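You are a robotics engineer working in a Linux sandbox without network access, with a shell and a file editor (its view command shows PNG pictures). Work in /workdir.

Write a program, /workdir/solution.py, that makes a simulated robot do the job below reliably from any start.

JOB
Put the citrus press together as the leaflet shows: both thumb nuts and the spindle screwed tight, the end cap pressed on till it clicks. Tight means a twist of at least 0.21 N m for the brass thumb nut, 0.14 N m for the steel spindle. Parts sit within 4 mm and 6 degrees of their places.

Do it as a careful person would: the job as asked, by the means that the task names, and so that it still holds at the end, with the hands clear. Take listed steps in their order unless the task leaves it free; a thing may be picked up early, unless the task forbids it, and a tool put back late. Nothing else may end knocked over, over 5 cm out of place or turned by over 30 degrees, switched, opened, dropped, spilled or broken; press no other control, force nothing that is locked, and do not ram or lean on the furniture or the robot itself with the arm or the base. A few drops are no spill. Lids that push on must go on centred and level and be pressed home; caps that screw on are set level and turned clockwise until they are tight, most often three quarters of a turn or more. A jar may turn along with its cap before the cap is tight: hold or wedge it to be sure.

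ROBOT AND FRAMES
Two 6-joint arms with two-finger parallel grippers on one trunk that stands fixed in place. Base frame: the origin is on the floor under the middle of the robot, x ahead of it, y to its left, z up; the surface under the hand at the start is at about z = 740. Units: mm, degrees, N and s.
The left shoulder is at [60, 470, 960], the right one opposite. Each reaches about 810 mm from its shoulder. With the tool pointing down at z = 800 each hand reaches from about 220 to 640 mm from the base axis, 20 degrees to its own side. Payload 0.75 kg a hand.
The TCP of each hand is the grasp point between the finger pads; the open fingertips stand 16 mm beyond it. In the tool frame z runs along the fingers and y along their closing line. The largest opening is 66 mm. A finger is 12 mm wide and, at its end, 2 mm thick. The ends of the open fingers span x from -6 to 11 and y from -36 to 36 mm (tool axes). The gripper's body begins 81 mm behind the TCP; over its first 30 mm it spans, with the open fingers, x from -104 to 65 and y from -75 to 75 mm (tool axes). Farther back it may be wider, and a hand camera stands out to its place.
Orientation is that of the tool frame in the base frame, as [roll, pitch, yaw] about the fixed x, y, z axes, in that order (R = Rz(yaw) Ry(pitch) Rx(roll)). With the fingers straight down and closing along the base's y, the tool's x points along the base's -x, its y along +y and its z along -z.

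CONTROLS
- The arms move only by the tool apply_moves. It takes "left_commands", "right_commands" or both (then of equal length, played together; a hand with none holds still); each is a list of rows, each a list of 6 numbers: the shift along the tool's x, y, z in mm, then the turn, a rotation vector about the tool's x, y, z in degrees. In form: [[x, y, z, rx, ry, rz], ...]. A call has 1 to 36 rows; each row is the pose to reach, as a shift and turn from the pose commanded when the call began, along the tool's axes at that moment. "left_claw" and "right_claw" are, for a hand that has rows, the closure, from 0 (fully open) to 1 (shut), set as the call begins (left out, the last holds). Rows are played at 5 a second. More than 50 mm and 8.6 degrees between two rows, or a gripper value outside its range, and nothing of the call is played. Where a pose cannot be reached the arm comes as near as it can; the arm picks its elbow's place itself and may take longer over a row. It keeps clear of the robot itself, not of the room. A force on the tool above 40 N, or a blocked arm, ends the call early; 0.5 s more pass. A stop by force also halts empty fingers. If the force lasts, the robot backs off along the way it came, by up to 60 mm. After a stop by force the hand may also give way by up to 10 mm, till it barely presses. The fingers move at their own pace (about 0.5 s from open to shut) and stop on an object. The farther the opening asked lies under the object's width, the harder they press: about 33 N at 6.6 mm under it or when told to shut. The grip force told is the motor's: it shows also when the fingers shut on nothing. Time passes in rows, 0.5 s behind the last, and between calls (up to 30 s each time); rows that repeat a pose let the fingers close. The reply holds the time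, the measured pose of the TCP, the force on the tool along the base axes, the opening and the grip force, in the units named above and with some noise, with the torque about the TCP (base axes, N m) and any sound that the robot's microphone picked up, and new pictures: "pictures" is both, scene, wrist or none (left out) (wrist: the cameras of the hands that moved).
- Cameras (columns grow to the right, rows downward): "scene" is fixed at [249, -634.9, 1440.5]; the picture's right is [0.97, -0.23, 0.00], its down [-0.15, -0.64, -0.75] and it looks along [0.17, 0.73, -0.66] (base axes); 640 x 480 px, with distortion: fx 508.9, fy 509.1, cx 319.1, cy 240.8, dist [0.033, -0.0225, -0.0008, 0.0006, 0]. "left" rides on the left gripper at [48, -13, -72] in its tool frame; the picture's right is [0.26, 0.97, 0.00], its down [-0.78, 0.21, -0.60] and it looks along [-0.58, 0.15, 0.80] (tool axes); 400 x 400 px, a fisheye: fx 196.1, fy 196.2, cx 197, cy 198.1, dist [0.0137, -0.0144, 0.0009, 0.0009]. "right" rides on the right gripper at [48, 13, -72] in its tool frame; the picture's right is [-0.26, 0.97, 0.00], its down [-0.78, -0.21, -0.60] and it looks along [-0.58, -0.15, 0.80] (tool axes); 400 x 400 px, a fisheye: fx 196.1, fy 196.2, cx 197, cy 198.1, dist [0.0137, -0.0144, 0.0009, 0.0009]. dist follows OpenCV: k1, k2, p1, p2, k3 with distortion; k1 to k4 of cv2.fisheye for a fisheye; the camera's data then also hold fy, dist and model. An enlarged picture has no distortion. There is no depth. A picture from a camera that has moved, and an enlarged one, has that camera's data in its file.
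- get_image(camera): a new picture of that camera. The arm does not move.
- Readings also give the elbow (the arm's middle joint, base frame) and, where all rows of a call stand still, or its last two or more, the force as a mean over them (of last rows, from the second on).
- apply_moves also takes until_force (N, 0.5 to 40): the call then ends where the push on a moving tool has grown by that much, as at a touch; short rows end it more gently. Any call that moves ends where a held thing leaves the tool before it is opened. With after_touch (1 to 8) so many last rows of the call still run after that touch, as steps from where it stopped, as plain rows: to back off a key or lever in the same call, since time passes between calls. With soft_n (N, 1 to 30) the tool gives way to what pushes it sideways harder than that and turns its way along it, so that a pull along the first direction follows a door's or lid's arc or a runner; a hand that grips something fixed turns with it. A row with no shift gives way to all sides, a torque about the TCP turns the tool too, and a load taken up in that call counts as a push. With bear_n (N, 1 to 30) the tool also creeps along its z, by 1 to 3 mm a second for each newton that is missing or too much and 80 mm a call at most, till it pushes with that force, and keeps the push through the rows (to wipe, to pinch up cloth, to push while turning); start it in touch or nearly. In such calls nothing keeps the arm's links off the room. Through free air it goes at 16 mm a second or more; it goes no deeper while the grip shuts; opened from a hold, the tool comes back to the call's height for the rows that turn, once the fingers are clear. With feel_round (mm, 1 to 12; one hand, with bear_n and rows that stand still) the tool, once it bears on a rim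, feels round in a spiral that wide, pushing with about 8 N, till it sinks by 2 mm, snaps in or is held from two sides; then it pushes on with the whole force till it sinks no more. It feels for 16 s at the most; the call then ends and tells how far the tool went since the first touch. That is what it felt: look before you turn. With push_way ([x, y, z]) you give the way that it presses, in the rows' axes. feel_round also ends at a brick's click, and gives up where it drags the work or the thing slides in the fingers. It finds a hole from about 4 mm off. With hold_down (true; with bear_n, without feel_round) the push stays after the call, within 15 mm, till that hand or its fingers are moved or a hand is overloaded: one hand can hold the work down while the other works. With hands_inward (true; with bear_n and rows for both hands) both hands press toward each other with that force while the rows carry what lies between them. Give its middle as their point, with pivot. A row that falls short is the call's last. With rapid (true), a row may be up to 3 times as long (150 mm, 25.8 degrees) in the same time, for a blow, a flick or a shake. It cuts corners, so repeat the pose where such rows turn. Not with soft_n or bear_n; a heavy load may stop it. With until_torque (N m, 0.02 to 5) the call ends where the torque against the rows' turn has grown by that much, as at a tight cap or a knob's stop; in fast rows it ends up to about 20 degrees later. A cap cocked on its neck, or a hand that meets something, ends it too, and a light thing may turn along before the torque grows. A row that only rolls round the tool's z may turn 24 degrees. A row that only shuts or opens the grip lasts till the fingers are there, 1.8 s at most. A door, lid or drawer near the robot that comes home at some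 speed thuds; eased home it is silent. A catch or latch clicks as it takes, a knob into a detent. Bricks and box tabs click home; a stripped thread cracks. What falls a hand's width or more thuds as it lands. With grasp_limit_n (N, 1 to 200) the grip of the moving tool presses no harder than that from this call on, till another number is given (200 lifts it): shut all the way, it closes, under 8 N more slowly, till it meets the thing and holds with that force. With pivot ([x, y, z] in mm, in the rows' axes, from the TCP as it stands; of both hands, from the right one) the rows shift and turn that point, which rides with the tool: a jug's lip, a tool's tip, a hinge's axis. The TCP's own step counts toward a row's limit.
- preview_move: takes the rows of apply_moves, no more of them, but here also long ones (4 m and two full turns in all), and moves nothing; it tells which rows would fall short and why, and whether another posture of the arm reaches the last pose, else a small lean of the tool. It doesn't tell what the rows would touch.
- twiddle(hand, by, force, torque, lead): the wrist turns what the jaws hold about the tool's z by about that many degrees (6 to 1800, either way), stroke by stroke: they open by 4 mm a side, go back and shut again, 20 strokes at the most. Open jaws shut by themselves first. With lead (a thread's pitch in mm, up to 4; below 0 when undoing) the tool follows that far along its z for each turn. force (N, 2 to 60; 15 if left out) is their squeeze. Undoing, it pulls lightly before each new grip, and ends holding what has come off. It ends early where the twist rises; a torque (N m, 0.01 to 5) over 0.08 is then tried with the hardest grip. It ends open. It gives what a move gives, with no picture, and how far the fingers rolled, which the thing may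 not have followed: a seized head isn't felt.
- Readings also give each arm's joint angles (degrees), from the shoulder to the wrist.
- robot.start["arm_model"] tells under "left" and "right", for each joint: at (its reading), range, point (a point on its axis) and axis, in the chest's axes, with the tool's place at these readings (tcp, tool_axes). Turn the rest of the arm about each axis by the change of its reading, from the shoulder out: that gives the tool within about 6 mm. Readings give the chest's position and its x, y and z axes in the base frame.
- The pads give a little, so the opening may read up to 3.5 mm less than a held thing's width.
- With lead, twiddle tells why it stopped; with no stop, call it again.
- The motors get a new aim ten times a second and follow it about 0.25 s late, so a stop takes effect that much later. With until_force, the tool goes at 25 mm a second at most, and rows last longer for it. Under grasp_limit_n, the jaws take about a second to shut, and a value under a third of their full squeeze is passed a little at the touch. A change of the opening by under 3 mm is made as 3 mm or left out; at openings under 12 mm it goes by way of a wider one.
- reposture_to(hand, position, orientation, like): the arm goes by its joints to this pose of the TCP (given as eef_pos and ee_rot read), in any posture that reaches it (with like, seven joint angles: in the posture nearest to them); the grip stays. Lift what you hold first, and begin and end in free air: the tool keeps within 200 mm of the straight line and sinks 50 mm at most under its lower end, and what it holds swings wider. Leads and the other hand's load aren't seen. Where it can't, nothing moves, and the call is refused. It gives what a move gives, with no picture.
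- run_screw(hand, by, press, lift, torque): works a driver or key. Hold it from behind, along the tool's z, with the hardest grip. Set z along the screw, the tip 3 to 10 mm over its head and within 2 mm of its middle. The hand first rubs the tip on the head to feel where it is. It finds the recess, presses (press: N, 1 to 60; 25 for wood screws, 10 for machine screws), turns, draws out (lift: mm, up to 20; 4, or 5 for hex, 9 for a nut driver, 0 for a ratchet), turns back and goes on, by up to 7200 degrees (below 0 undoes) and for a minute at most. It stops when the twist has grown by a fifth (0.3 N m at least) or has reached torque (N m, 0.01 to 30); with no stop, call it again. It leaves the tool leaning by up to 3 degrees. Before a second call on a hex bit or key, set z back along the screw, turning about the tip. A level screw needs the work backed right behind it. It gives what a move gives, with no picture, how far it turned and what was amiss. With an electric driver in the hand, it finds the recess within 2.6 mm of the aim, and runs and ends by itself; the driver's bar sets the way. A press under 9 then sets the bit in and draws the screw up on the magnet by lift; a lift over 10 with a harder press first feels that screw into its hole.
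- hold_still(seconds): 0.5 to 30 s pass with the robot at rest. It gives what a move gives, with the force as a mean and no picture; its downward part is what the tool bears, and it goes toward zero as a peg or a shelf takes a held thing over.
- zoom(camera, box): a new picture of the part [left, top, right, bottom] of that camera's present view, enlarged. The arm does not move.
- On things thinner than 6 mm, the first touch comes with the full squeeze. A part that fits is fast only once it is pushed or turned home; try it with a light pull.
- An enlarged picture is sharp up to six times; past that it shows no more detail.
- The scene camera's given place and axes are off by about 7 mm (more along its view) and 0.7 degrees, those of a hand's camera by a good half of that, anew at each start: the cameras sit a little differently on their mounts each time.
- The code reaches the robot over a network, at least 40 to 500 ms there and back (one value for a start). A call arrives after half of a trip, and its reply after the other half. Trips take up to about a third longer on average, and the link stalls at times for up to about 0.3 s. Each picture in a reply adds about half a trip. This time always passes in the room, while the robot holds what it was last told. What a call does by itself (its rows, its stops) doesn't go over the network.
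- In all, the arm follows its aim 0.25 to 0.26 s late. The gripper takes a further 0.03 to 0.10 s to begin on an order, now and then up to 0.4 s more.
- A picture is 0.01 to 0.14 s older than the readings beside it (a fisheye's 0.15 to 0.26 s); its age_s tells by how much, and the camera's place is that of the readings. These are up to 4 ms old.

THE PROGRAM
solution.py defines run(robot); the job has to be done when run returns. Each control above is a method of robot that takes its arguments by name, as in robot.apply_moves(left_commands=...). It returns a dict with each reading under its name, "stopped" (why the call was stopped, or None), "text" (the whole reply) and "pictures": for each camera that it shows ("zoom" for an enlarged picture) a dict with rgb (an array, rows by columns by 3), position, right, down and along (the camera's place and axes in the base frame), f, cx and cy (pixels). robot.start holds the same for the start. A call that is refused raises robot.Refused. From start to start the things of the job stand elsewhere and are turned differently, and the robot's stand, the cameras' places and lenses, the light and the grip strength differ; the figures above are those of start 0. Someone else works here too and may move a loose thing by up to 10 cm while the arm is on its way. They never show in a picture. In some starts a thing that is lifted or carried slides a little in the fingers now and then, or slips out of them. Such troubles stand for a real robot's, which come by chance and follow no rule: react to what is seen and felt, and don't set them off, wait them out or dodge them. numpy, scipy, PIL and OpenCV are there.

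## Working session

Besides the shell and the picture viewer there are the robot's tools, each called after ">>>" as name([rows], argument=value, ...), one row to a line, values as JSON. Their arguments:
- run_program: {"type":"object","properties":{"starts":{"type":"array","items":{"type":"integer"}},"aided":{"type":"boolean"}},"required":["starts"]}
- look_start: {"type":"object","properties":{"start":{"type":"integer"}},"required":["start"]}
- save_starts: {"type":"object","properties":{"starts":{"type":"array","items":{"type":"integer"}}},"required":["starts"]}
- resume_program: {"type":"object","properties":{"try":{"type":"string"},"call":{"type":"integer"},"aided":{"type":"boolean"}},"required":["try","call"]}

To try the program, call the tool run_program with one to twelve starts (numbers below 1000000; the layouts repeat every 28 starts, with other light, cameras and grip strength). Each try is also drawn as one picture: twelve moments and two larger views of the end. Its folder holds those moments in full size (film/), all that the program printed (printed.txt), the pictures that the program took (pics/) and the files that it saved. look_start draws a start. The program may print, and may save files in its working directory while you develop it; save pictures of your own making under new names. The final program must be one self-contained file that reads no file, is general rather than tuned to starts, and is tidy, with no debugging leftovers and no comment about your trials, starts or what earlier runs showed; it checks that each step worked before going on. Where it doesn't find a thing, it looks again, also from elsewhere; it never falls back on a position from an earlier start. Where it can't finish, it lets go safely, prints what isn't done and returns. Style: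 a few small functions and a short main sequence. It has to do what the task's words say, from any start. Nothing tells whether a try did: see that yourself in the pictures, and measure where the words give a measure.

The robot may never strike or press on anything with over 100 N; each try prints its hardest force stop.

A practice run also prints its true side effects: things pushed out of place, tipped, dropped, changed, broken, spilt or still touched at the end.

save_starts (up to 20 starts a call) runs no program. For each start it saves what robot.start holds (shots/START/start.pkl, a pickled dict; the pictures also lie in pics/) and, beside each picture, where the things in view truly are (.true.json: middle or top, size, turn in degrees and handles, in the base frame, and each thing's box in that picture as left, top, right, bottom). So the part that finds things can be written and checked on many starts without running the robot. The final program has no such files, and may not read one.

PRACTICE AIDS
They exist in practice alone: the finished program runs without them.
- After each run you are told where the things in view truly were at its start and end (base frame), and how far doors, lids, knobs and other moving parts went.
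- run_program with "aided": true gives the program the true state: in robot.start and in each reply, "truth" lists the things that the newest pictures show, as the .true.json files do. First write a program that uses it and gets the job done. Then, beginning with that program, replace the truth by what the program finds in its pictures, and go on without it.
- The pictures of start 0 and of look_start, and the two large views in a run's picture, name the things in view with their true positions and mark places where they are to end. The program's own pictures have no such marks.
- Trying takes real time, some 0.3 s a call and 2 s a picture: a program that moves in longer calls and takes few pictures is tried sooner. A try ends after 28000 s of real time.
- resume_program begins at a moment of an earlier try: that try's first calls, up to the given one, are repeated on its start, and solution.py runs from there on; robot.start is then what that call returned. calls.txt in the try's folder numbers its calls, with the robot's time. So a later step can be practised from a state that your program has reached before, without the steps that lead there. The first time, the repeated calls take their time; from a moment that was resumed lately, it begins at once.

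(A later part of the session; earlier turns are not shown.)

```bash
cd /workdir; cat src/g_arm.py src/h_search.py src/i_world.py src/j_ways.py
```

```text
# ---------------------------------------------------------------- the arms

STANCE_DOUBT = spread(1.1, 0.2)
SAG = 0.135  # a joint hangs this far below its command for each N m,
DRAG, DRAG_UNDER_LOAD = 0.1, 0.09  # and trails it by this much, and so much more for each N m


def read_pose(reply, name):
    turn = Rotation.from_euler("xyz", reply[name + "_ee_rot"], degrees=True).as_rotvec()
    return pose(reply[name + "_eef_pos"], np.degrees(turn))


class Arm:
    """One arm. Its pose and joints are the true ones, as far as these are known."""

    def __init__(self, world, name):
        self.world, self.name, self.side = world, name, SIDES[name]
        belief, start = world.belief, world.robot.start
        self.signs = np.array([-self.side, 1, 1, -self.side, 1, -self.side])
        self.offsets = belief.define(JointErrors(), spread(3, 3))
        self.give = belief.define(JointErrors(), spread((0, 0.08, 0.08), 0))
        self.given_mount = inv(read_pose(start, name)) @ camera_pose(start["pictures"][name])
        self.mount = belief.define(Node(self.given_mount), spread(3, 0.4))
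        self.wood = wood_tint([start["pictures"][name]["rgb"]])
        self.stances, self.held, self.hold, self.way_out = [], None, None, None
        self.read(start)
        self.lags, self.unsure = np.zeros((2, 6)), True
        self.command = self.commands_for(self.joints).mean(0)

    @property
    def other(self):
        return next(arm for arm in self.world.arms if arm is not self)

    @property
    def pose(self):
        return self.stances[-1].pose

    @property
    def joints(self):
        return self.stances[-1].joints

    @property
    def reading(self):
        return self.stances[-1].reading

    def slopes(self):
        return self.stances[-1].slopes()

    def read(self, reply):
        self.gap = reply[self.name + "_finger_gap"]
        self.stand(np.delete(reply[self.name + "_joint angles"], 2) * self.signs, read_pose(reply, self.name))

    def stand(self, reading, read):
        """Starts a new stance where the tool has moved. Its error is like the last one's if that is near."""
        J = jacobian(self.side, reading) * np.repeat([1, 3], 3)[:, None]
        miss = twist(tool_at(self.side, reading), read) * np.repeat([1, 3], 3)
        reading = reading + np.linalg.solve(J.T @ J + 0.5 * np.eye(6), J.T @ miss)
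        change = abs(reading - self.reading).max() if self.stances else np.inf
        if change > 0.02:
            kept, stance = np.exp(-change / 25), Stance(self, reading)
            slopes = {last: kept * np.eye(6) for last in self.stances[-1:]}
            for last in slopes:
                stance.correct(kept * twist(np.eye(4), last.local))
            self.stances.append(self.world.belief.define(stance, (1 - kept ** 2) * STANCE_DOUBT, slopes))
            for old in self.stances[:-1]:
                if not old.looked or old in self.stances[:-10]:
                    self.stances.remove(old)
                    self.world.belief.forget(old)

    def commands_for(self, q):
        """The commands that should bring the joints to q from above and from below."""
        weight = weight_on_joints(q)
        drag = np.outer((-1, 1), DRAG + DRAG_UNDER_LOAD * abs(weight))
        return q - self.offsets.value - (self.give.value + SAG) * weight + drag + self.lags

    def act(self, control, command=None, **arguments):
        """Calls a control that leaves this command standing; without one it has to be guessed."""
        reply = self.world.call(control, **arguments)
        if command is None or reply["stopped"]:
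            reset = "now the measured one" in (reply["stopped"] or "")
            self.unsure, command = True, self.reading if reset else self.commands_for(self.joints).mean(0)
        self.command = command
        return reply

    def play(self, commands, **options):
        """Plays commanded joint angles as rows."""
        start, rows = tool_at(self.side, self.command), []
        for k, q in enumerate(commands, 1):
            rows.append(twist(start, tool_at(self.side, q)).tolist())
            if k == len(commands) or len(rows) == 36 or norm(rows[-1][3:]) > 110:
                if why := self.act("apply_moves", q, **{self.name + "_commands": rows}, **options)["stopped"]:
                    raise Trouble(why)
                start, rows = tool_at(self.side, q), []

    def follow(self, path, touching=False):
        """Moves through these joint angles. In free air it learns from what it falls short."""
        low, high = self.commands_for(self.joints)
        rising, commands = ramp(self.command, low, np.maximum(high, low + 0.05)), []
        for before, q in itertools.pairwise([self.joints] + path):
            low, high = self.commands_for(q)
            rising = np.clip(rising + 12 * (q - before) / np.maximum(high - low, 0.2), 0, 1)
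            commands.append(low + rising * (high - low))
        if self.held:
            sliding = spread((0.3, 0.05, 0.3), (0.1, 0.7, 0.1)) * min(len(path), 16)
            self.world.belief.loosen(self.held, about_point(sliding, inv(self.held.local) @ PAD))
        self.play(commands + commands[-1:])
        if abs(path[-1] - self.joints).max() > 20:
            self.act("hold_still", seconds=0.5)
            raise Trouble(f"the {self.name} arm went another way")
        if self.unsure and not touching:
            self.command = self.command + self.joints - path[-1]
        elif not touching:
            self.lags = np.clip(self.lags + 0.25 * (path[-1] - self.joints) * [rising < 0.03, rising > 0.97], -0.6, 0.6)

    def go(self, *poses, step=20, touching=False):
        """Moves the tool in straight lines through these poses."""
        path = [self.joints]
        for T in poses:
            leg = straight(self.side, path[-1], T @ inv(self.stances[-1].local), step)
            if leg is None:
                raise Trouble(f"the {self.name} arm cannot go there in a straight line")
            path += leg
        self.follow(path[1:], touching)

    def make_sure(self):
        """In free air: sets a command that was only guessed."""
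        if self.unsure:
            T, like = tool_at(self.side, self.command), np.insert(self.command * self.signs, 2, 0)
            turn = Rotation.from_matrix(T[:3, :3]).as_euler("xyz", degrees=True)
            with contextlib.suppress(Trouble):
                self.act("reposture_to", self.command, hand=self.name, position=T[:3, 3].tolist(),
                         orientation=turn.tolist(), like=like.tolist())
                self.unsure = False

    def open(self, gap):
        self.play([self.command] * 3, **{self.name + "_claw": 1 - min(gap, OPEN) / OPEN})

    def zoom(self, points):
        """A view of these points; None if they lie outside the camera's picture."""
        whole = self.world.robot.start["pictures"][self.name]
        size = np.array(np.shape(whole["rgb"])[1::-1])
        pixels = whole_view_pixels(whole, carry(inv(Camera(self).pose), points))
        low, high = np.clip(pixels.min(0), 0, size), np.clip(pixels.max(0), 0, size)
        if min(high - low) < 8:
            return None
        half = size * np.clip(max((high - low) / size), 1 / 6, 0.6) / 2
        middle = np.clip((low + high) / 2, half + 10, size - half - 10)
        reply = self.world.robot.zoom(camera=self.name, box=[int(v) for v in (*(middle - half), *(middle + half))])
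        picture = reply["pictures"]["zoom"]
        self.stand(self.reading, camera_pose(picture) @ inv(self.given_mount))
        return View(picture, self)


# ---------------------------------------------------------------- searching the table

CELL = 3.0
WHOLE_TABLE = np.array([[200.0, -560.0], [800.0, 560.0]])


def colour_map(outlooks, colour, area, height):
    """Seen from above: how much each cell of the area has that colour at that height."""
    size, total = np.ceil(np.ptp(area, axis=0) / CELL).astype(int)[::-1], np.float32([0, 0.1])
    cells = np.array([[0, CELL, area[0, 0]], [CELL, 0, area[0, 1]], [0, 0, TABLE + height], [0, 0, 1]])
    for view, weight in outlooks.items():
        lens = np.array([[view.focal, 0, view.centre[0], 0], [0, view.focal, view.centre[1], 0], [0, 0, 2, 0]])
        total = total + cv2.warpPerspective(np.dstack([view.colour(colour) * weight, weight]),
                                            lens @ inv(view.camera.pose) @ cells, size,
                                            flags=cv2.INTER_LINEAR | cv2.WARP_INVERSE_MAP)
    return total[..., 0] / total[..., 1]


def footprint(kind, T):
    """A filter that answers to the part's outline from above and against what lies round it."""
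    spots = np.round(carry(T, kind.skin)[:, :2] / CELL).astype(int)
    half = abs(spots).max() + 4
    inside = np.zeros((2 * half + 1, 2 * half + 1), np.float32)
    inside[tuple((spots + half).T)] = 1
    inside = cv2.morphologyEx(inside, cv2.MORPH_CLOSE, None)
    around = cv2.dilate(inside, None, iterations=3) - cv2.dilate(inside, None)
    return inside / inside.sum() - around / around.sum()


def yaws_of(kind, rest):
    return np.arange(0, kind.symmetry or (1 if abs(rest[2, 2]) > 0.99 else 360), 12 if kind.symmetry else 20)


def colour_hints(kind, rest, outlooks, area):
    """Likely places of a part by its colour alone: (strength, x and y, yaw)."""
    top = min(carry(rest, kind.solids[0].skin(10))[:, 2].max(), 60)
    evidence = colour_map(outlooks, kind.colour, area, top if kind.symmetry else 0.75 * top)
    if not kind.symmetry:
        wide = cv2.morphologyEx(cv2.morphologyEx(evidence, cv2.MORPH_CLOSE, np.ones((5, 5))), cv2.MORPH_OPEN, np.ones((25, 25)))
        evidence = np.maximum(evidence - cv2.dilate(wide, np.ones((5, 5))), 0)
    yaws = yaws_of(kind, rest)
    answers = np.array([cv2.filter2D(evidence, -1, footprint(kind, about("z", yaw) @ rest)) for yaw in yaws])
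    merit, hints = answers.max(0).ravel(), []
    places = grid(*[np.arange(n) for n in evidence.shape]) * CELL + area[0]
    while len(hints) < 4 + 2 * kind.count and merit.max() > max([0.06] + [0.3 * hint[0] for hint in hints]):
        k = merit.argmax()
        hints.append((merit[k], places[k], yaws[answers.reshape(len(yaws), -1)[:, k].argmax()]))
        merit[norm(places - places[k], axis=1) < 12 + kind.radius / 2] = 0
    return hints


def edge_vote(kind, T, views, others, lifts=(0,)):
    """Shifts a part about T to where the views show most of its edges: (merit, pose)."""
    steps = np.arange(-1, 1.01, 1.5 / (9 + kind.radius / 6)) * (9 + kind.radius / 6)
    offsets, middle = grid(steps, steps, lifts), carry(T, kind.bounds.middle)
    total, count = np.zeros((len(steps), len(steps), len(lifts))), 30
    for view in views:
        back = inv(view.camera.pose)
        edges = view.edges_of(kind, back @ T, others, gap=4 + kind.radius / 12)
        if len(edges):
            pixels, normals = view.trace(back @ T, edges)
            slid = view.project(carry(back, middle + offsets)) - view.project(carry(back, middle))
            votes = view.edginess(pixels + slid[:, None], normals).sum(1).reshape(total.shape)
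            total += (votes + maximum_filter(votes, (3, 3, 1))) / 2
            count += len(edges)
    return total.max() / count, shift(*offsets[total.argmax()]) @ T


def best_views(views, point, count):
    """Those views that show a point most directly and from nearest."""
    def rank(view):
        way = point - view.camera.pose[:3, 3]
        return norm(way) * (1 + angle(way, -UP) / 60) * (1 + 3 * ramp(view.off_middle(point), 0.35, 0.7))

    return sorted((view for view in views if view.off_middle(point) < 0.7 and view.visible(point[None], [])[0]), key=rank)[:count]


def clearance(points, kind, T):
    """How far points of the table are, at least, from the outline of a part at T."""
    return Hull(carry(T, kind.skin[::2])[:, :2]).beyond(points).max(-1)


def vote_round(kind, rest, place, yaw, views, others, odd):
    """The best (merit, pose) near a hint, over the turns of the part and, if odd, over its heights."""
    def vote(place, yaw, lifts=(0,)):
        return (*edge_vote(kind, shift(*place, TABLE) @ about("z", yaw) @ rest, views, others, lifts), yaw)

    yaws = yaw + np.arange(0, kind.symmetry, 90) if kind.symmetry else yaws_of(kind, rest)
    if any(other.kind is RACK and clearance(place, RACK, other.pose) < 0 for other in others):
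        best = max((vote(place, yaw, np.arange(5, 36, 2.5) if len(yaws) == 1 else (35,)) for yaw in yaws), key=first)
    else:
        best = max((vote(place, yaw) for yaw in yaws), key=first)
        if odd and len(yaws) == 1:
            best = max((best[0] + 0.04, *best[1:]), vote(place, yaw, np.arange(5, 21, 2.5)), key=first)
    for step in (6, 3, 1.5) if len(yaws) > 1 else ():
        place, lift = carry(best[1], kind.bounds.middle)[:2], (best[1][2, 3] - rest[2, 3] - TABLE,)
        best = max(best, vote(place, best[2] - step, lift), vote(place, best[2] + step, lift), key=first)
    return best[:2]


def right_way_round(T, views):
    """The spindle's pose T, or its reverse if the darker end is not the threaded one."""
    lead = 0
    for view in views:
        ends = [view.project(carry(inv(view.camera.pose) @ T, grid((-2, 0, 2), (-2, 0, 2), range(z, z + 16, 2))))
                for z in (6, 48)]
        if view.shows(np.array(ends)).all():
            thread, stub = (view.image[tuple(pixels.astype(int).T[::-1])].mean() for pixels in ends)
            lead += np.log(stub / thread)
    return T if lead >= 0 else T @ shift(z=70.5) @ about("x", 180)


def candidates(kinds, views, area, others, odd=False):
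    """Where the views may show such parts: (merit, kind, pose), best first; a sure one has a merit
    over 1.2. With odd they may also have fallen over or lie on something."""
    solid = [other for other in others if other.kind is not RACK]
    outlooks, found = {view: view.uncovered(solid) for view in views}, []
    for kind in kinds:
        for rest in kind.rests()[:None if odd else 1]:
            for strength, place, yaw in colour_hints(kind, rest, outlooks, area):
                near = best_views(views, np.r_[place, TABLE + 20], 5)
                around = [other for other in others if norm(other.middle[:2] - place) < 120 + other.kind.bounds.radius]
                merit, T = vote_round(kind, rest, place, yaw, near, around, odd)
                if merit > 0.15:
                    T = right_way_round(T, near[:3]) if kind is SPINDLE and T[2, 2] < 0.5 else T
                    fits = [fit(view, kind, inv(view.camera.pose) @ T, spread(2, 1), around) for view in near[:4]]
                    share = np.mean([seen.found for seen in fits if seen] or [0])
                    found.append((merit + share + 0.25 * min(strength, 0.6) - 0.05 * (T[2, 2] < -0.9), kind, T))
    return sorted(found, key=first, reverse=True)


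def clashes(kind, T, others):
    """Whether a part at T would be partly inside one of the others."""
    def sunk(kind, T, other, other_T):
        return other.holds(carry(inv(other_T) @ T, kind.skin)).mean()

    return any(sunk(kind, T, other.kind, other.pose) > 0.15 or sunk(other.kind, other.pose, kind, T) > 0.15
               or norm(other.middle - carry(T, kind.bounds.middle)) < 14 for other in others)


# ---------------------------------------------------------------- looking

BALL = np.vstack([np.eye(3), -np.eye(3), unit(grid(*[[-1.0, 1.0]] * 3))])


class World:
    """The robot, the things on the table, and what is known of both."""

    def __init__(self, robot):
        self.robot, self.belief, self.things, self.base, self.rounds = robot, Belief(), [], None, 0
        self.table = self.belief.define(Node(shift(z=TABLE)), spread((0, 0, 0.2), (0.02, 0.02, 0)))
        self.arms = [Arm(self, name) for name in SIDES]

    def call(self, control, **arguments):
        try:
            reply = getattr(self.robot, control)(**arguments)
        except self.robot.Refused as refusal:
            raise Trouble(f"{control} was refused: {refusal}") from refusal
        for arm in self.arms:
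            arm.read(reply)
        return reply

    def settle(self, thing, T, mm=2.0, degrees=2.0):
        """Notes that a thing lies at about T: flat on the table, if T has it touch the table."""
        thing.parent, thing.local = self.table, shift(z=-TABLE) @ T
        flat = abs(carry(T, thing.kind.skin)[:, 2].min() - TABLE) < 1
        noise = spread((mm, mm, 0.1), (0.1, 0.1, degrees)) if flat else spread(mm, 2 * degrees)
        self.belief.define(thing, about_point(noise, inv(T) @ shift(*carry(T, thing.kind.bounds.middle))))
        if thing not in self.things:
            self.things.append(thing)

    def lose(self, thing):
        self.things.remove(thing)
        self.belief.forget(thing)

    def mistrust(self, thing):
        """Allows for a thing having been nudged on the table, or having slid in the fingers."""
        if thing.parent is self.table:
            self.settle(thing, thing.pose, 4, 5)
        elif thing.parent in self.arms:
            self.belief.loosen(thing, about_point(spread((4, 0.5, 4), (2, 18, 2)), inv(thing.local) @ PAD))
        else:
            self.belief.loosen(thing, spread(2, 3))

    def loose(self):
        return [thing for thing in self.things if thing.parent is self.table and thing.kind not in (BASE, RACK)]

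    def refine(self, view, thing, least=0.45, tries=2):
        """Corrects the belief by the thing's edges in this view. Tells whether they were found;
        None if too little of it shows to tell."""
        expected, slopes = relative(view.camera, thing)
        others = [other for other in self.things if other is not thing]
        seen = fit(view, thing.kind, expected, 2 * self.belief.doubt(slopes) + spread(0.3, 0.3), others, tries)
        if seen is None:
            return None
        if seen.found < least or seen.surprise > 5:
            return False
        self.belief.measure(view.camera, thing, seen.pose, seen.weight, seen.pull)
        return True

    def examine(self, arm, centre, radius, tries=2):
        """Looks at a spot and refines all that shows there: {thing: whether it was found}."""
        view = arm.zoom(centre + radius * BALL)
        near = [thing for thing in self.things
                if thing.kind.bounds.beyond(carry(inv(thing.pose), centre)).max() < 1.3 * radius]
        return {thing: self.refine(view, thing, tries=tries) for thing in near} if view else {}


# ---------------------------------------------------------------- ways through the room

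MARGINS = [1, 1, 5, 5, 5, 4, 15, 15, 10, 3]  # for the arm's pieces, and for what it holds
MIDDLE = np.array([520.0, 20.0, 830.0])
POSTS = {"left": (330, 370, 1070), "right": (330, -210, 1070)}


class Room:
    """What one arm has to keep clear of just now; or with some things supposed at other poses, or gone."""

    def __init__(self, arm, supposed=()):
        self.arm = arm
        poses = {**{thing: thing.pose for thing in arm.world.things if thing is not arm.held}, **dict(supposed)}
        things = [(thing.kind, T) for thing, T in poses.items() if T is not None]
        self.clouds = [(carry(T, kind.skin), 0) for kind, T in things]
        self.clouds += [(carry(T, solid.skin(5)), 5) for kind, T in things if kind is BASE for solid in BASE.solids[1:]]
        self.clouds += [(carry(T, hull.skin), 25) for T, hull in arm_pieces(-arm.side, arm.other.joints, OPEN)]
        self.middles = np.array([(cloud.min(0) + cloud.max(0)) / 2 for cloud, _ in self.clouds])
        self.radii = np.array([norm(np.ptp(cloud, axis=0)) / 2 + berth for cloud, berth in self.clouds])
        self.leaflet = max([680] + [thing.middle[0] + thing.kind.radius + 10 for thing in arm.world.things])

    def gaps(self, q, opening):
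        """What is left, beyond the margins, between each piece of the arm and all that is near it."""
        pieces, held, gaps = arm_pieces(self.arm.side, q, opening), self.arm.held, []
        pieces += [(pieces[0][0] @ held.local, held.kind.bounds)] if held else []
        for (T, hull), margin in zip(pieces, MARGINS):
            corners, back = carry(T, hull.corners), inv(T)
            heights = corners[:, 2] - TABLE
            found = [heights.min(), self.leaflet - (corners[:, 0] - 0.45 * heights).max(),
                     PLATFORM.beyond(corners).max(1).min()]
            apart = norm(self.middles - carry(T, hull.middle), axis=1) - self.radii - hull.radius
            for cloud, berth in itertools.compress(self.clouds, apart < 30):
                found.append(hull.beyond(carry(back, cloud)).max(1).min() - berth)
            gaps += [gap - margin for gap in found]
        return np.array(gaps)


def routes(start, end):
    """Ever more roundabout ways between two sets of joint angles."""
    yield [start, end]
    chance = np.random.default_rng(0)
    for lift in (10, 20, 35):
        raised = [q - [0, min(lift, q[1] + 90), 0, 0, 0, 0] for q in (start, end)]
        yield from ([start, *via, end] for via in (raised[:1], raised[1:], raised))
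    for _ in range(30):
        via = (start + end) / 2 + chance.uniform(-1, 1, 6) * [35, 25, 25, 50, 40, 50] - [0, 20, 0, 0, 0, 0]
        yield [start, np.clip(via, JOINT_RANGE[0] + 15, JOINT_RANGE[1] - 15), end]


def travel(arm, goal):
    """Takes the arm through free air to these joint angles."""
    if abs(goal - arm.joints).max() < 2:
        arm.way_out = arm.pose
        return None
    room = Room(arm)
    at_ends = min(room.gaps(q, arm.gap).min() for q in (arm.joints, goal))
    for least in (min(20, at_ends - 2), min(5, at_ends - 2)):
        for route in routes(arm.joints, goal):
            path = sweep(arm.side, route)
            if all(room.gaps(q, arm.gap).min() >= least for q in path):
                arm.way_out = None
                arm.follow(path)
                arm.way_out = arm.pose
                return arm.make_sure()
    raise Trouble(f"no free way for the {arm.name} arm")


def facing(arm, place, target, spins=(0, 180)):
    """The easiest joint angles that turn the camera on the target, with the hand at place."""
    poses = [pointing(place, target, spin) @ about("y", 18) for spin in spins]
    return max((q for T in poses for q in postures(arm.side, T)), key=lambda q: min(ease(q), 35) - 0.1 * norm(q[3:]))


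def stand_by(arm):
    """Takes the arm to its post, from where it watches the press."""
    base = arm.world.base
    travel(arm, facing(arm, POSTS[arm.name], base.middle + 20 * UP if base else MIDDLE))
```

```bash
cd /workdir; cat src/k_survey.py src/l_grasps.py src/m_skills.py
```

```text
# ---------------------------------------------------------------- getting to know the table

# Where the left hand looks from; the right hand's places are their mirror images.
OUTLOOKS = [((380, 120, 1090), -20, 5), ((540, 110, 1070), -35, 25), ((570, 330, 1090), -10, 15), ((340, 330, 1120), 0, 0)]
BASE_LOOKS = [((330, 130, 1070), 80), ((380, 260, 1050), 170), ((450, 300, 1060), -70)]
TILE = 200


def tiles(arm, area):
    """Views of those squares of the area that lie well before the arm's camera."""
    counts = np.ceil(np.ptp(area, axis=0) / TILE).astype(int)
    half, views = np.ptp(area, axis=0) / counts / 2, []
    eye, ahead = Camera(arm).pose[:3, 3], Camera(arm).pose[:3, 2] + arm.pose[:3, 2]
    for middle in grid(*[np.linspace(a + h, b - h, n) for (a, b), h, n in zip(area.T, half, counts)], [TABLE]):
        if angle(middle - eye, ahead) < 40 and norm(middle - eye) < 580:
            views.append(arm.zoom(middle + grid(*[(-h - 15, h + 15) for h in half], (0, 50))))
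    return [view for view in views if view]


def lock_on(arm):
    """Finds the base with a camera whose own pose is still off by some degrees, and ties the two together."""
    world = arm.world
    for _, _, T in candidates([BASE], tiles(arm, WHOLE_TABLE), WHOLE_TABLE, [])[:3]:
        view = arm.zoom(carry(T, 1.1 * np.vstack(BASE.outlines)))
        expected = view and inv(view.camera.pose) @ T
        seen = view and fit(view, BASE, expected, about_point(spread(12, 4), inv(expected)) + spread(4, 2), [], 30)
        if seen and seen.found > 0.66 and seen.count > 250:
            if world.base is None:
                world.base = Thing(BASE)
                world.settle(world.base, T, 30, 10)
            half_turn = about("z", 180 * (world.base.pose[:3, 0] @ T[:3, 0] < 0))
            weight = transfer(half_turn) @ seen.weight @ transfer(half_turn)
            world.belief.measure(view.camera, world.base, seen.pose @ half_turn, weight)
            return True
    return False


def find_base(world):
    """Looks with both cameras where the base is."""
    for arm in world.arms:
        if not world.refine(arm.zoom(world.base.middle + 150 * BALL), world.base, 0.58, 30):
            world.settle(world.base, world.base.pose, 30, 20)
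            lock_on(arm)


def calibrate(arm):
    """Looks at the base from all round, which shows how far the arm's joints are off."""
    world, mirror = arm.world, np.array([1, arm.side, 1])
    locked, unused = lock_on(arm), []
    for place, spin in BASE_LOOKS:
        travel(arm, facing(arm, place * mirror, world.base.middle if world.base else MIDDLE, [spin * arm.side]))
        locked = locked or lock_on(arm)
        if locked:
            view = arm.zoom(world.base.middle + 130 * BALL)
            unused += [] if world.refine(view, world.base, 0.64, 20) else [view]
    if not locked or sum(not world.refine(view, world.base, 0.6, 20) for view in unused) > 1:
        raise Trouble("the base was not found")


def overview(arm):
    """Views of the arm's side of the table from above, from somewhat other places each time."""
    world, views = arm.world, []
    aside = about("z", 137 * world.rounds)[:3, 0] * 35 * bool(world.rounds)
    for place, yaw, tilt in OUTLOOKS:
        T = leaning((place + aside) * [1, arm.side, 1], yaw * arm.side, tilt)
        with contextlib.suppress(Trouble):
            travel(arm, postures(arm.side, T)[0])
        world.refine(arm.zoom(world.base.middle + 130 * BALL), world.base, 0.6, 4)
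        views += tiles(arm, WHOLE_TABLE)
    arm.wood = wood_tint([view.image for view in views])
    stand_by(arm)
    return views


def missing(world):
    kinds = [thing.kind for thing in world.things]
    return [kind for kind in LOOSE for _ in range(kind.count - kinds.count(kind))]


def search(world, views, area):
    """Adds to the known things those missing ones that the views show in the area."""
    for odd, enough in ((False, 1.25), (True, 1.05), (True, 0.95)):
        for merit, kind, T in candidates(dict.fromkeys(missing(world)), views, area, world.things, odd):
            if merit > enough and kind in missing(world) and not clashes(kind, T, world.things):
                thing = Thing(kind)
                world.settle(thing, T)
                for view in best_views(views, thing.middle, 3):
                    world.refine(view, thing)


def survey(world):
    for arm in world.arms:
        arm.follow(sweep(arm.side, [arm.joints, arm.joints - [0, 12, 0, 0, 0, 0]]))
    for arm in world.arms:
        stand_by(arm)
    views = []
    for arm in world.arms:
        calibrate(arm)
        views += overview(arm)
    search(world, views, WHOLE_TABLE)
    world.tabletop = Hull(np.vstack([carry(thing.pose, thing.kind.skin)[:, :2] for thing in world.things]))


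def look_round(world):
    """Checks that the loose things still are where they were, and searches for those that are not."""
    world.rounds += 1
    views = [view for arm in world.arms for view in overview(arm)]
    for thing in world.loose():
        world.settle(thing, thing.pose, 1, 1)
        if sum(bool(world.refine(view, thing, 0.5)) for view in best_views(views, thing.middle, 5)) < 2:
            world.lose(thing)
    search(world, views, WHOLE_TABLE)


# ---------------------------------------------------------------- choosing a grasp

# A way to hold a part: its width there, how far down the fingers may reach, the tilts of the tool,
# how far from the middle, and by how much more the tool tilts on its way out of the press.
Grip = namedtuple("Grip", "width low tilts off swing", defaults=[0, 0])
GRIPS = {DISH: [Grip(58, 6.5, (0, 25, 35, 45)), Grip(58, 6.5, (45,), swing=30)],
         BEAKER: [Grip(56, 46, (0, 25, 35, 50)), Grip(56, 46, (50,), swing=28)],
         SLEEVE: [Grip(22, 60, (0, 35, 55, 62))], CONE: [Grip(58, 21, (0, 25, 35, 45, 60))],
         BRACKET: [Grip(58, 1.5, (0,)), Grip(58, 1.5, (25, 33), 35), Grip(58, 1.5, (25, 33), 48)],
         SIEVE: [Grip(54, 8.5, (0, 25, 35, 45))], REAMER: [Grip(36, 7.5, (0, 25, 35, 45))],
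         SPRING: [Grip(19.6, 36, (0, 35, 55))], PLATE: [Grip(56, 1.5, (0, 25, 35))],
         BRIDGE: [Grip(30, 2.5, (0, 25, 40)), Grip(30, 2.5, (0, 25), 30)],
         NUT: [Grip(29.4, 6, (0, 25, 38))], SPINDLE: [Grip(26, 29, (0, 25, 40, 55, 90, 125))],
         WHEEL: [Grip(54.8, 2, (0, 25, 35))], CAP: [Grip(20, 2.5, (0, 25, 35, 50))],
         BASE: [Grip(9, 46, (66, 72), -22), Grip(9, 60, (66,), -22)]}
HOVER = 90

Visit = namedtuple("Visit", "cost frame above")
Move = namedtuple("Move", "cost thing arm hold pick place")


class Hold:
    """The tool's pose on a part."""

    def __init__(self, grip, tilt, spin):
        T = leaning((-grip.off, 0, 0), 0, tilt, spin) @ inv(PAD if tilt else shift(z=PAD[2, 3]))
        tip = finger(1, grip.width).corners[:4]
        self.pose = shift(z=grip.low - carry(T, tip)[:, 2].min()) @ T
        self.width, self.opening, self.tilt = grip.width, np.clip(grip.width + 16, 36, OPEN), tilt
        self.swing, self.cost = grip.swing, min(tilt, 60) / 30 + grip.off / 50 + grip.swing / 60


HOLDS = {kind: [Hold(grip, tilt, spin) for grip in grips for tilt in grip.tilts for spin in (0, 180) if tilt or not spin]
         for kind, grips in GRIPS.items()}


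def turns_of(kind, T):
    """The frames that leave a part at T as it is."""
    start = 0 if kind.symmetry or abs(T[2, 2]) > 0.998 else heading(T[2])
    return [T @ about("z", start + turn) for turn in range(0, 360, kind.symmetry or 15)]


def best_visit(room, frames, hold, rise):
    """Of the part's frames, the one on which the hand can best come straight down by rise."""
    side, options, best = room.arm.side, [], None
    for frame in frames:
        T = frame @ hold.pose
        for q in postures(side, T) if T[2, 2] < -0.3 else ():
            top = shift(z=rise) @ T @ about("y", hold.swing * np.sign(T[2, 0]) * (rise > HOVER))
            path = ease(q) > 0 and straight(side, q, top, 25)
            worst = min(map(ease, [q] + path)) if path else 0
            if worst > 4:
                options.append((2 * ramp(worst, 30, 0) ** 2 + norm(q[3:]) / 300 + 3 * abs(T[2, 1]), frame, [q] + path))
    for cost, frame, path in sorted(options, key=first):
        if best and cost > best.cost:
            break
        crowding = 0
        for q in path:
            gaps = room.gaps(q, hold.opening)
            crowding = max(crowding, (ramp(gaps, 12, 0) ** 2).sum() + 100 * (gaps.min() < 0))
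            if crowding > 100:
                break
        if crowding < 100 and (best is None or cost + crowding / 2 < best.cost):
            best = Visit(cost + crowding / 2, frame, path[-1])
    return best


def visits(world, thing, T, most_tilt=180):
    """For a thing supposed at T: a function that gives an arm's best visit with a hold, or None."""
    room, frames = functools.cache(lambda arm: Room(arm, {thing: T})), turns_of(thing.kind, T)
    in_press = clearance(T[:2, 3], BASE, world.base.pose) < 0
    rise = max(TABLE + TIP + 25 - T[2, 3], 35) if in_press else HOVER
    return functools.cache(lambda arm, hold: hold.tilt <= most_tilt and best_visit(room(arm), frames, hold, rise))


def best_move(world, thing, picks, places):
    moves = [Move(hold.cost + pick.cost + place.cost, thing, arm, hold, pick, place)
             for arm in world.arms for hold in HOLDS[thing.kind]
             if (place := places(arm, hold)) and (pick := picks(arm, hold))]
    return min(moves, key=lambda move: move.cost, default=None)


def spots(world, thing, kept_free=()):
    """Free poses for a thing on the table, outside the outlines to be kept free; the handiest first."""
    kind, axes = thing.kind, [np.arange(a, b, CELL) for a, b in WHOLE_TABLE.T]
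    cells, places = grid(*axes), grid(np.arange(240, 690, 15.0), np.arange(-450, 460, 15.0))
    room = np.min([clearance(cells, other.kind, other.pose) - 15 * (other.kind is BASE)
                   for other in world.things if other is not thing] + [hull.beyond(cells).max(1) for hull in kept_free], 0)
    room = np.where(world.tabletop.beyond(cells).max(1) < 8, room, 0).reshape(len(axes[0]), -1)
    reaches = [norm(places - shoulder(side)[:2], axis=1) for side in (1, np.sign(thing.middle[1] + 1e-6))]
    awkward, rest, options = sum(ramp(far, 480, 780) ** 2 + ramp(far, 330, 200) for far in reaches), kind.rests()[kind is SPINDLE], []
    for yaw in np.arange(0, kind.symmetry or 1, 15) if rest[2, 2] > 0.99 else np.arange(0, 360, 45):
        under = (places[:, None] + carry(about("z", yaw) @ rest, kind.skin[::5])[:, :2] - WHOLE_TABLE[0]) / CELL
        free = room[tuple(np.clip(under.round().astype(int), 0, np.subtract(room.shape, 1)).T)].min(0)
        merit = np.where(free > 12, ramp(free, 0, 60) - awkward, -np.inf)
        while np.isfinite(merit.max()):
            options.append((merit.max(), shift(*places[merit.argmax()], TABLE) @ about("z", yaw) @ rest))
            merit[norm(places - places[merit.argmax()], axis=1) < 40] = -np.inf
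    return [T for _, T in sorted(options, key=first, reverse=True)]


def move_aside(world, thing, free):
    """A move that takes a thing to one of the first of these spots, if there is one."""
    here = visits(world, thing, thing.pose)
    moves = (best_move(world, thing, here, visits(world, thing, spot)) for spot in itertools.islice(free, 15))
    return next(filter(None, moves), None) if best_move(world, thing, here, here) else None


def next_move(world, things, goal, most_tilt):
    """The move that takes one of the things to goal; else one to a spot from where it can get there;
    else one that makes room. Tells whether it is the first of these."""
    ends = [(thing, visits(world, thing, thing.pose), visits(world, thing, goal, most_tilt)) for thing in things]
    if direct := [move for end in ends if (move := best_move(world, *end))]:
        return min(direct, key=first), True
    relays = []
    for thing, here, there in ends:
        for spot in spots(world, thing)[:40] if best_move(world, thing, here, here) else ():
            between = visits(world, thing, spot)
            second = len(relays) < 3 and best_move(world, thing, between, there)
            if move := second and best_move(world, thing, here, between):
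                relays.append((move.cost + second.cost, move))
    if relays:
        return min(relays, key=first)[1], False
    thing, here, there = ends[0]
    crowded = goal[:3, 3] if best_move(world, thing, here, here) else thing.middle
    for other in sorted(set(world.loose()) - {thing}, key=lambda other: norm(other.middle - crowded))[:4]:
        if move := move_aside(world, other, (T for T in spots(world, other) if norm((T[:3, 3] - crowded)[:2]) > 200)):
            return move, False
    raise Trouble(f"the {thing.kind.name} cannot be got to its place")


# ---------------------------------------------------------------- taking and putting down

def raised(T, by):
    return shift(z=by) @ T


def steer(arm, T, within=1.0, step=20):
    """Brings the tool to T, with a few corrections if need be."""
    for _ in range(5):
        miss = twist(arm.pose, T)
        if norm(miss[:3]) < within and norm(miss[3:]) < within:
            return
        arm.go(T, step=step)


def confirm(arm, thing):
    for tries in (2, 16):
        if arm.world.examine(arm, thing.middle, thing.kind.bounds.radius + 8 + tries, tries).get(thing):
            return
        arm.world.mistrust(thing)
    raise Trouble(f"the {thing.kind.name} is not where it was")


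def shut(arm, thing, hold):
    arm.hold = hold
    arm.play([arm.command] * 4, **{arm.name + "_claw": 1})
    if not -5 < arm.gap - hold.width < 2:
        raise Trouble(f"the fingers shut to {arm.gap} mm on the {thing.kind.name}")


def grasp(arm, thing, hold, aim):
    """Shuts the fingers on a thing, which centres it between them. Aim is the tool's intended pose on it."""
    off = twist(thing.pose @ aim, arm.pose) * [1, 0, 1, 0, 1, 0]
    shut(arm, thing, hold)
    arm.held, thing.parent, thing.local = thing, arm, inv(moved(aim, off))
    arm.world.belief.define(thing, about_point(spread((1, 0.3, 1), (1, 4, 1)), aim @ PAD))


def approach(arm, thing, hold, visit):
    """Brings the open fingers down round a thing. Gives the tool's intended pose on it."""
    aim = inv(thing.pose) @ visit.frame @ hold.pose
    travel(arm, visit.above)
    arm.open(hold.opening)
    confirm(arm, thing)
    clear = carry(thing.pose, thing.kind.skin)[:, 2].max() + 26 - (thing.pose @ aim)[2, 3]
    clear = min(clear, arm.pose[2, 3] - (thing.pose @ aim)[2, 3])
    arm.way_out = raised(thing.pose @ aim, arm.pose[2, 3] - (thing.pose @ aim)[2, 3])
    arm.go(raised(thing.pose @ aim, clear))
    confirm(arm, thing)
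    steer(arm, raised(thing.pose @ aim, clear), 2)
    steer(arm, thing.pose @ aim, 1.2, step=8)
    return aim


def lift_out(arm, first_rise=15):
    """Takes the hand straight up a little, then back the way that it came down."""
    arm.go(raised(arm.pose, first_rise), step=6)
    if arm.way_out is not None and arm.way_out[2, 3] > arm.pose[2, 3] + 5:
        arm.go(arm.way_out)


def pick(move):
    arm, thing = move.arm, move.thing
    grasp(arm, thing, move.hold, approach(arm, thing, move.hold, move.pick))
    lift_out(arm)
    confirm(arm, thing)


def tool_for(arm, goal):
    """The tool pose that puts the held thing at goal, turned about its axis as it is now."""
    turn, symmetry = heading((inv(goal) @ arm.held.pose)[:2, 0]), arm.held.kind.symmetry
    return goal @ about("z", round(turn / symmetry) * symmetry if symmetry else turn) @ inv(arm.held.local)


def offset(thing, goal):
    """How far the thing's underside is from goal: sideways at the worst end, in height, and its tilt."""
    T, reach = inv(goal) @ thing.pose, COLUMN * bool(thing.kind.symmetry)
    ends = carry(T, [(x * np.sign(T[0, 0]), 0, 0) for x in (-reach, reach)]) - [(-reach, 0, 0), (reach, 0, 0)]
    return norm(ends[:, :2], axis=1).max(), ends[:, 2].max(), angle(T[:3, 2], UP)


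def watch(arm):
    """Looks with both cameras at the underside of the held thing, and at what lies round it."""
    world, thing = arm.world, arm.held
    ends, radius = ((-COLUMN, COLUMN), 32) if thing.kind.symmetry else ((0,), max(thing.kind.radius + 10, 30))
    found = [world.examine(each, carry(thing.pose, (x, 0, 5)), radius).get(thing)
             for each in (arm.other, arm) for x in ends]
    if not any(found):
        confirm(arm, thing)


def align(arm, goal, within):
    for _ in range(4):
        sideways, height, tilt = offset(arm.held, goal)
        if sideways < within and abs(height) < 2.5 and tilt < 1.5:
            return
        arm.go(tool_for(arm, goal), step=12)


def let_go(arm):
    """Opens the fingers and takes them out."""
    arm.held = None
    arm.open(arm.hold.opening)
    lift_out(arm, 25)


def put_down(arm, visit):
    """Carries the held thing to a spot on the table."""
    thing, spot = arm.held, visit.frame
    travel(arm, visit.above)
    confirm(arm, thing)
    arm.go(tool_for(arm, raised(spot, 12)))
    confirm(arm, thing)
    steer(arm, tool_for(arm, raised(spot, 6)), 2, step=8)
    arm.go(tool_for(arm, raised(spot, -3)), step=3, touching=True)
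    arm.world.settle(thing, spot, 3, 3)
    let_go(arm)
    confirm(arm, thing)
    stand_by(arm)


def set_down(move):
    pick(move)
    put_down(move.arm, move.place)
```

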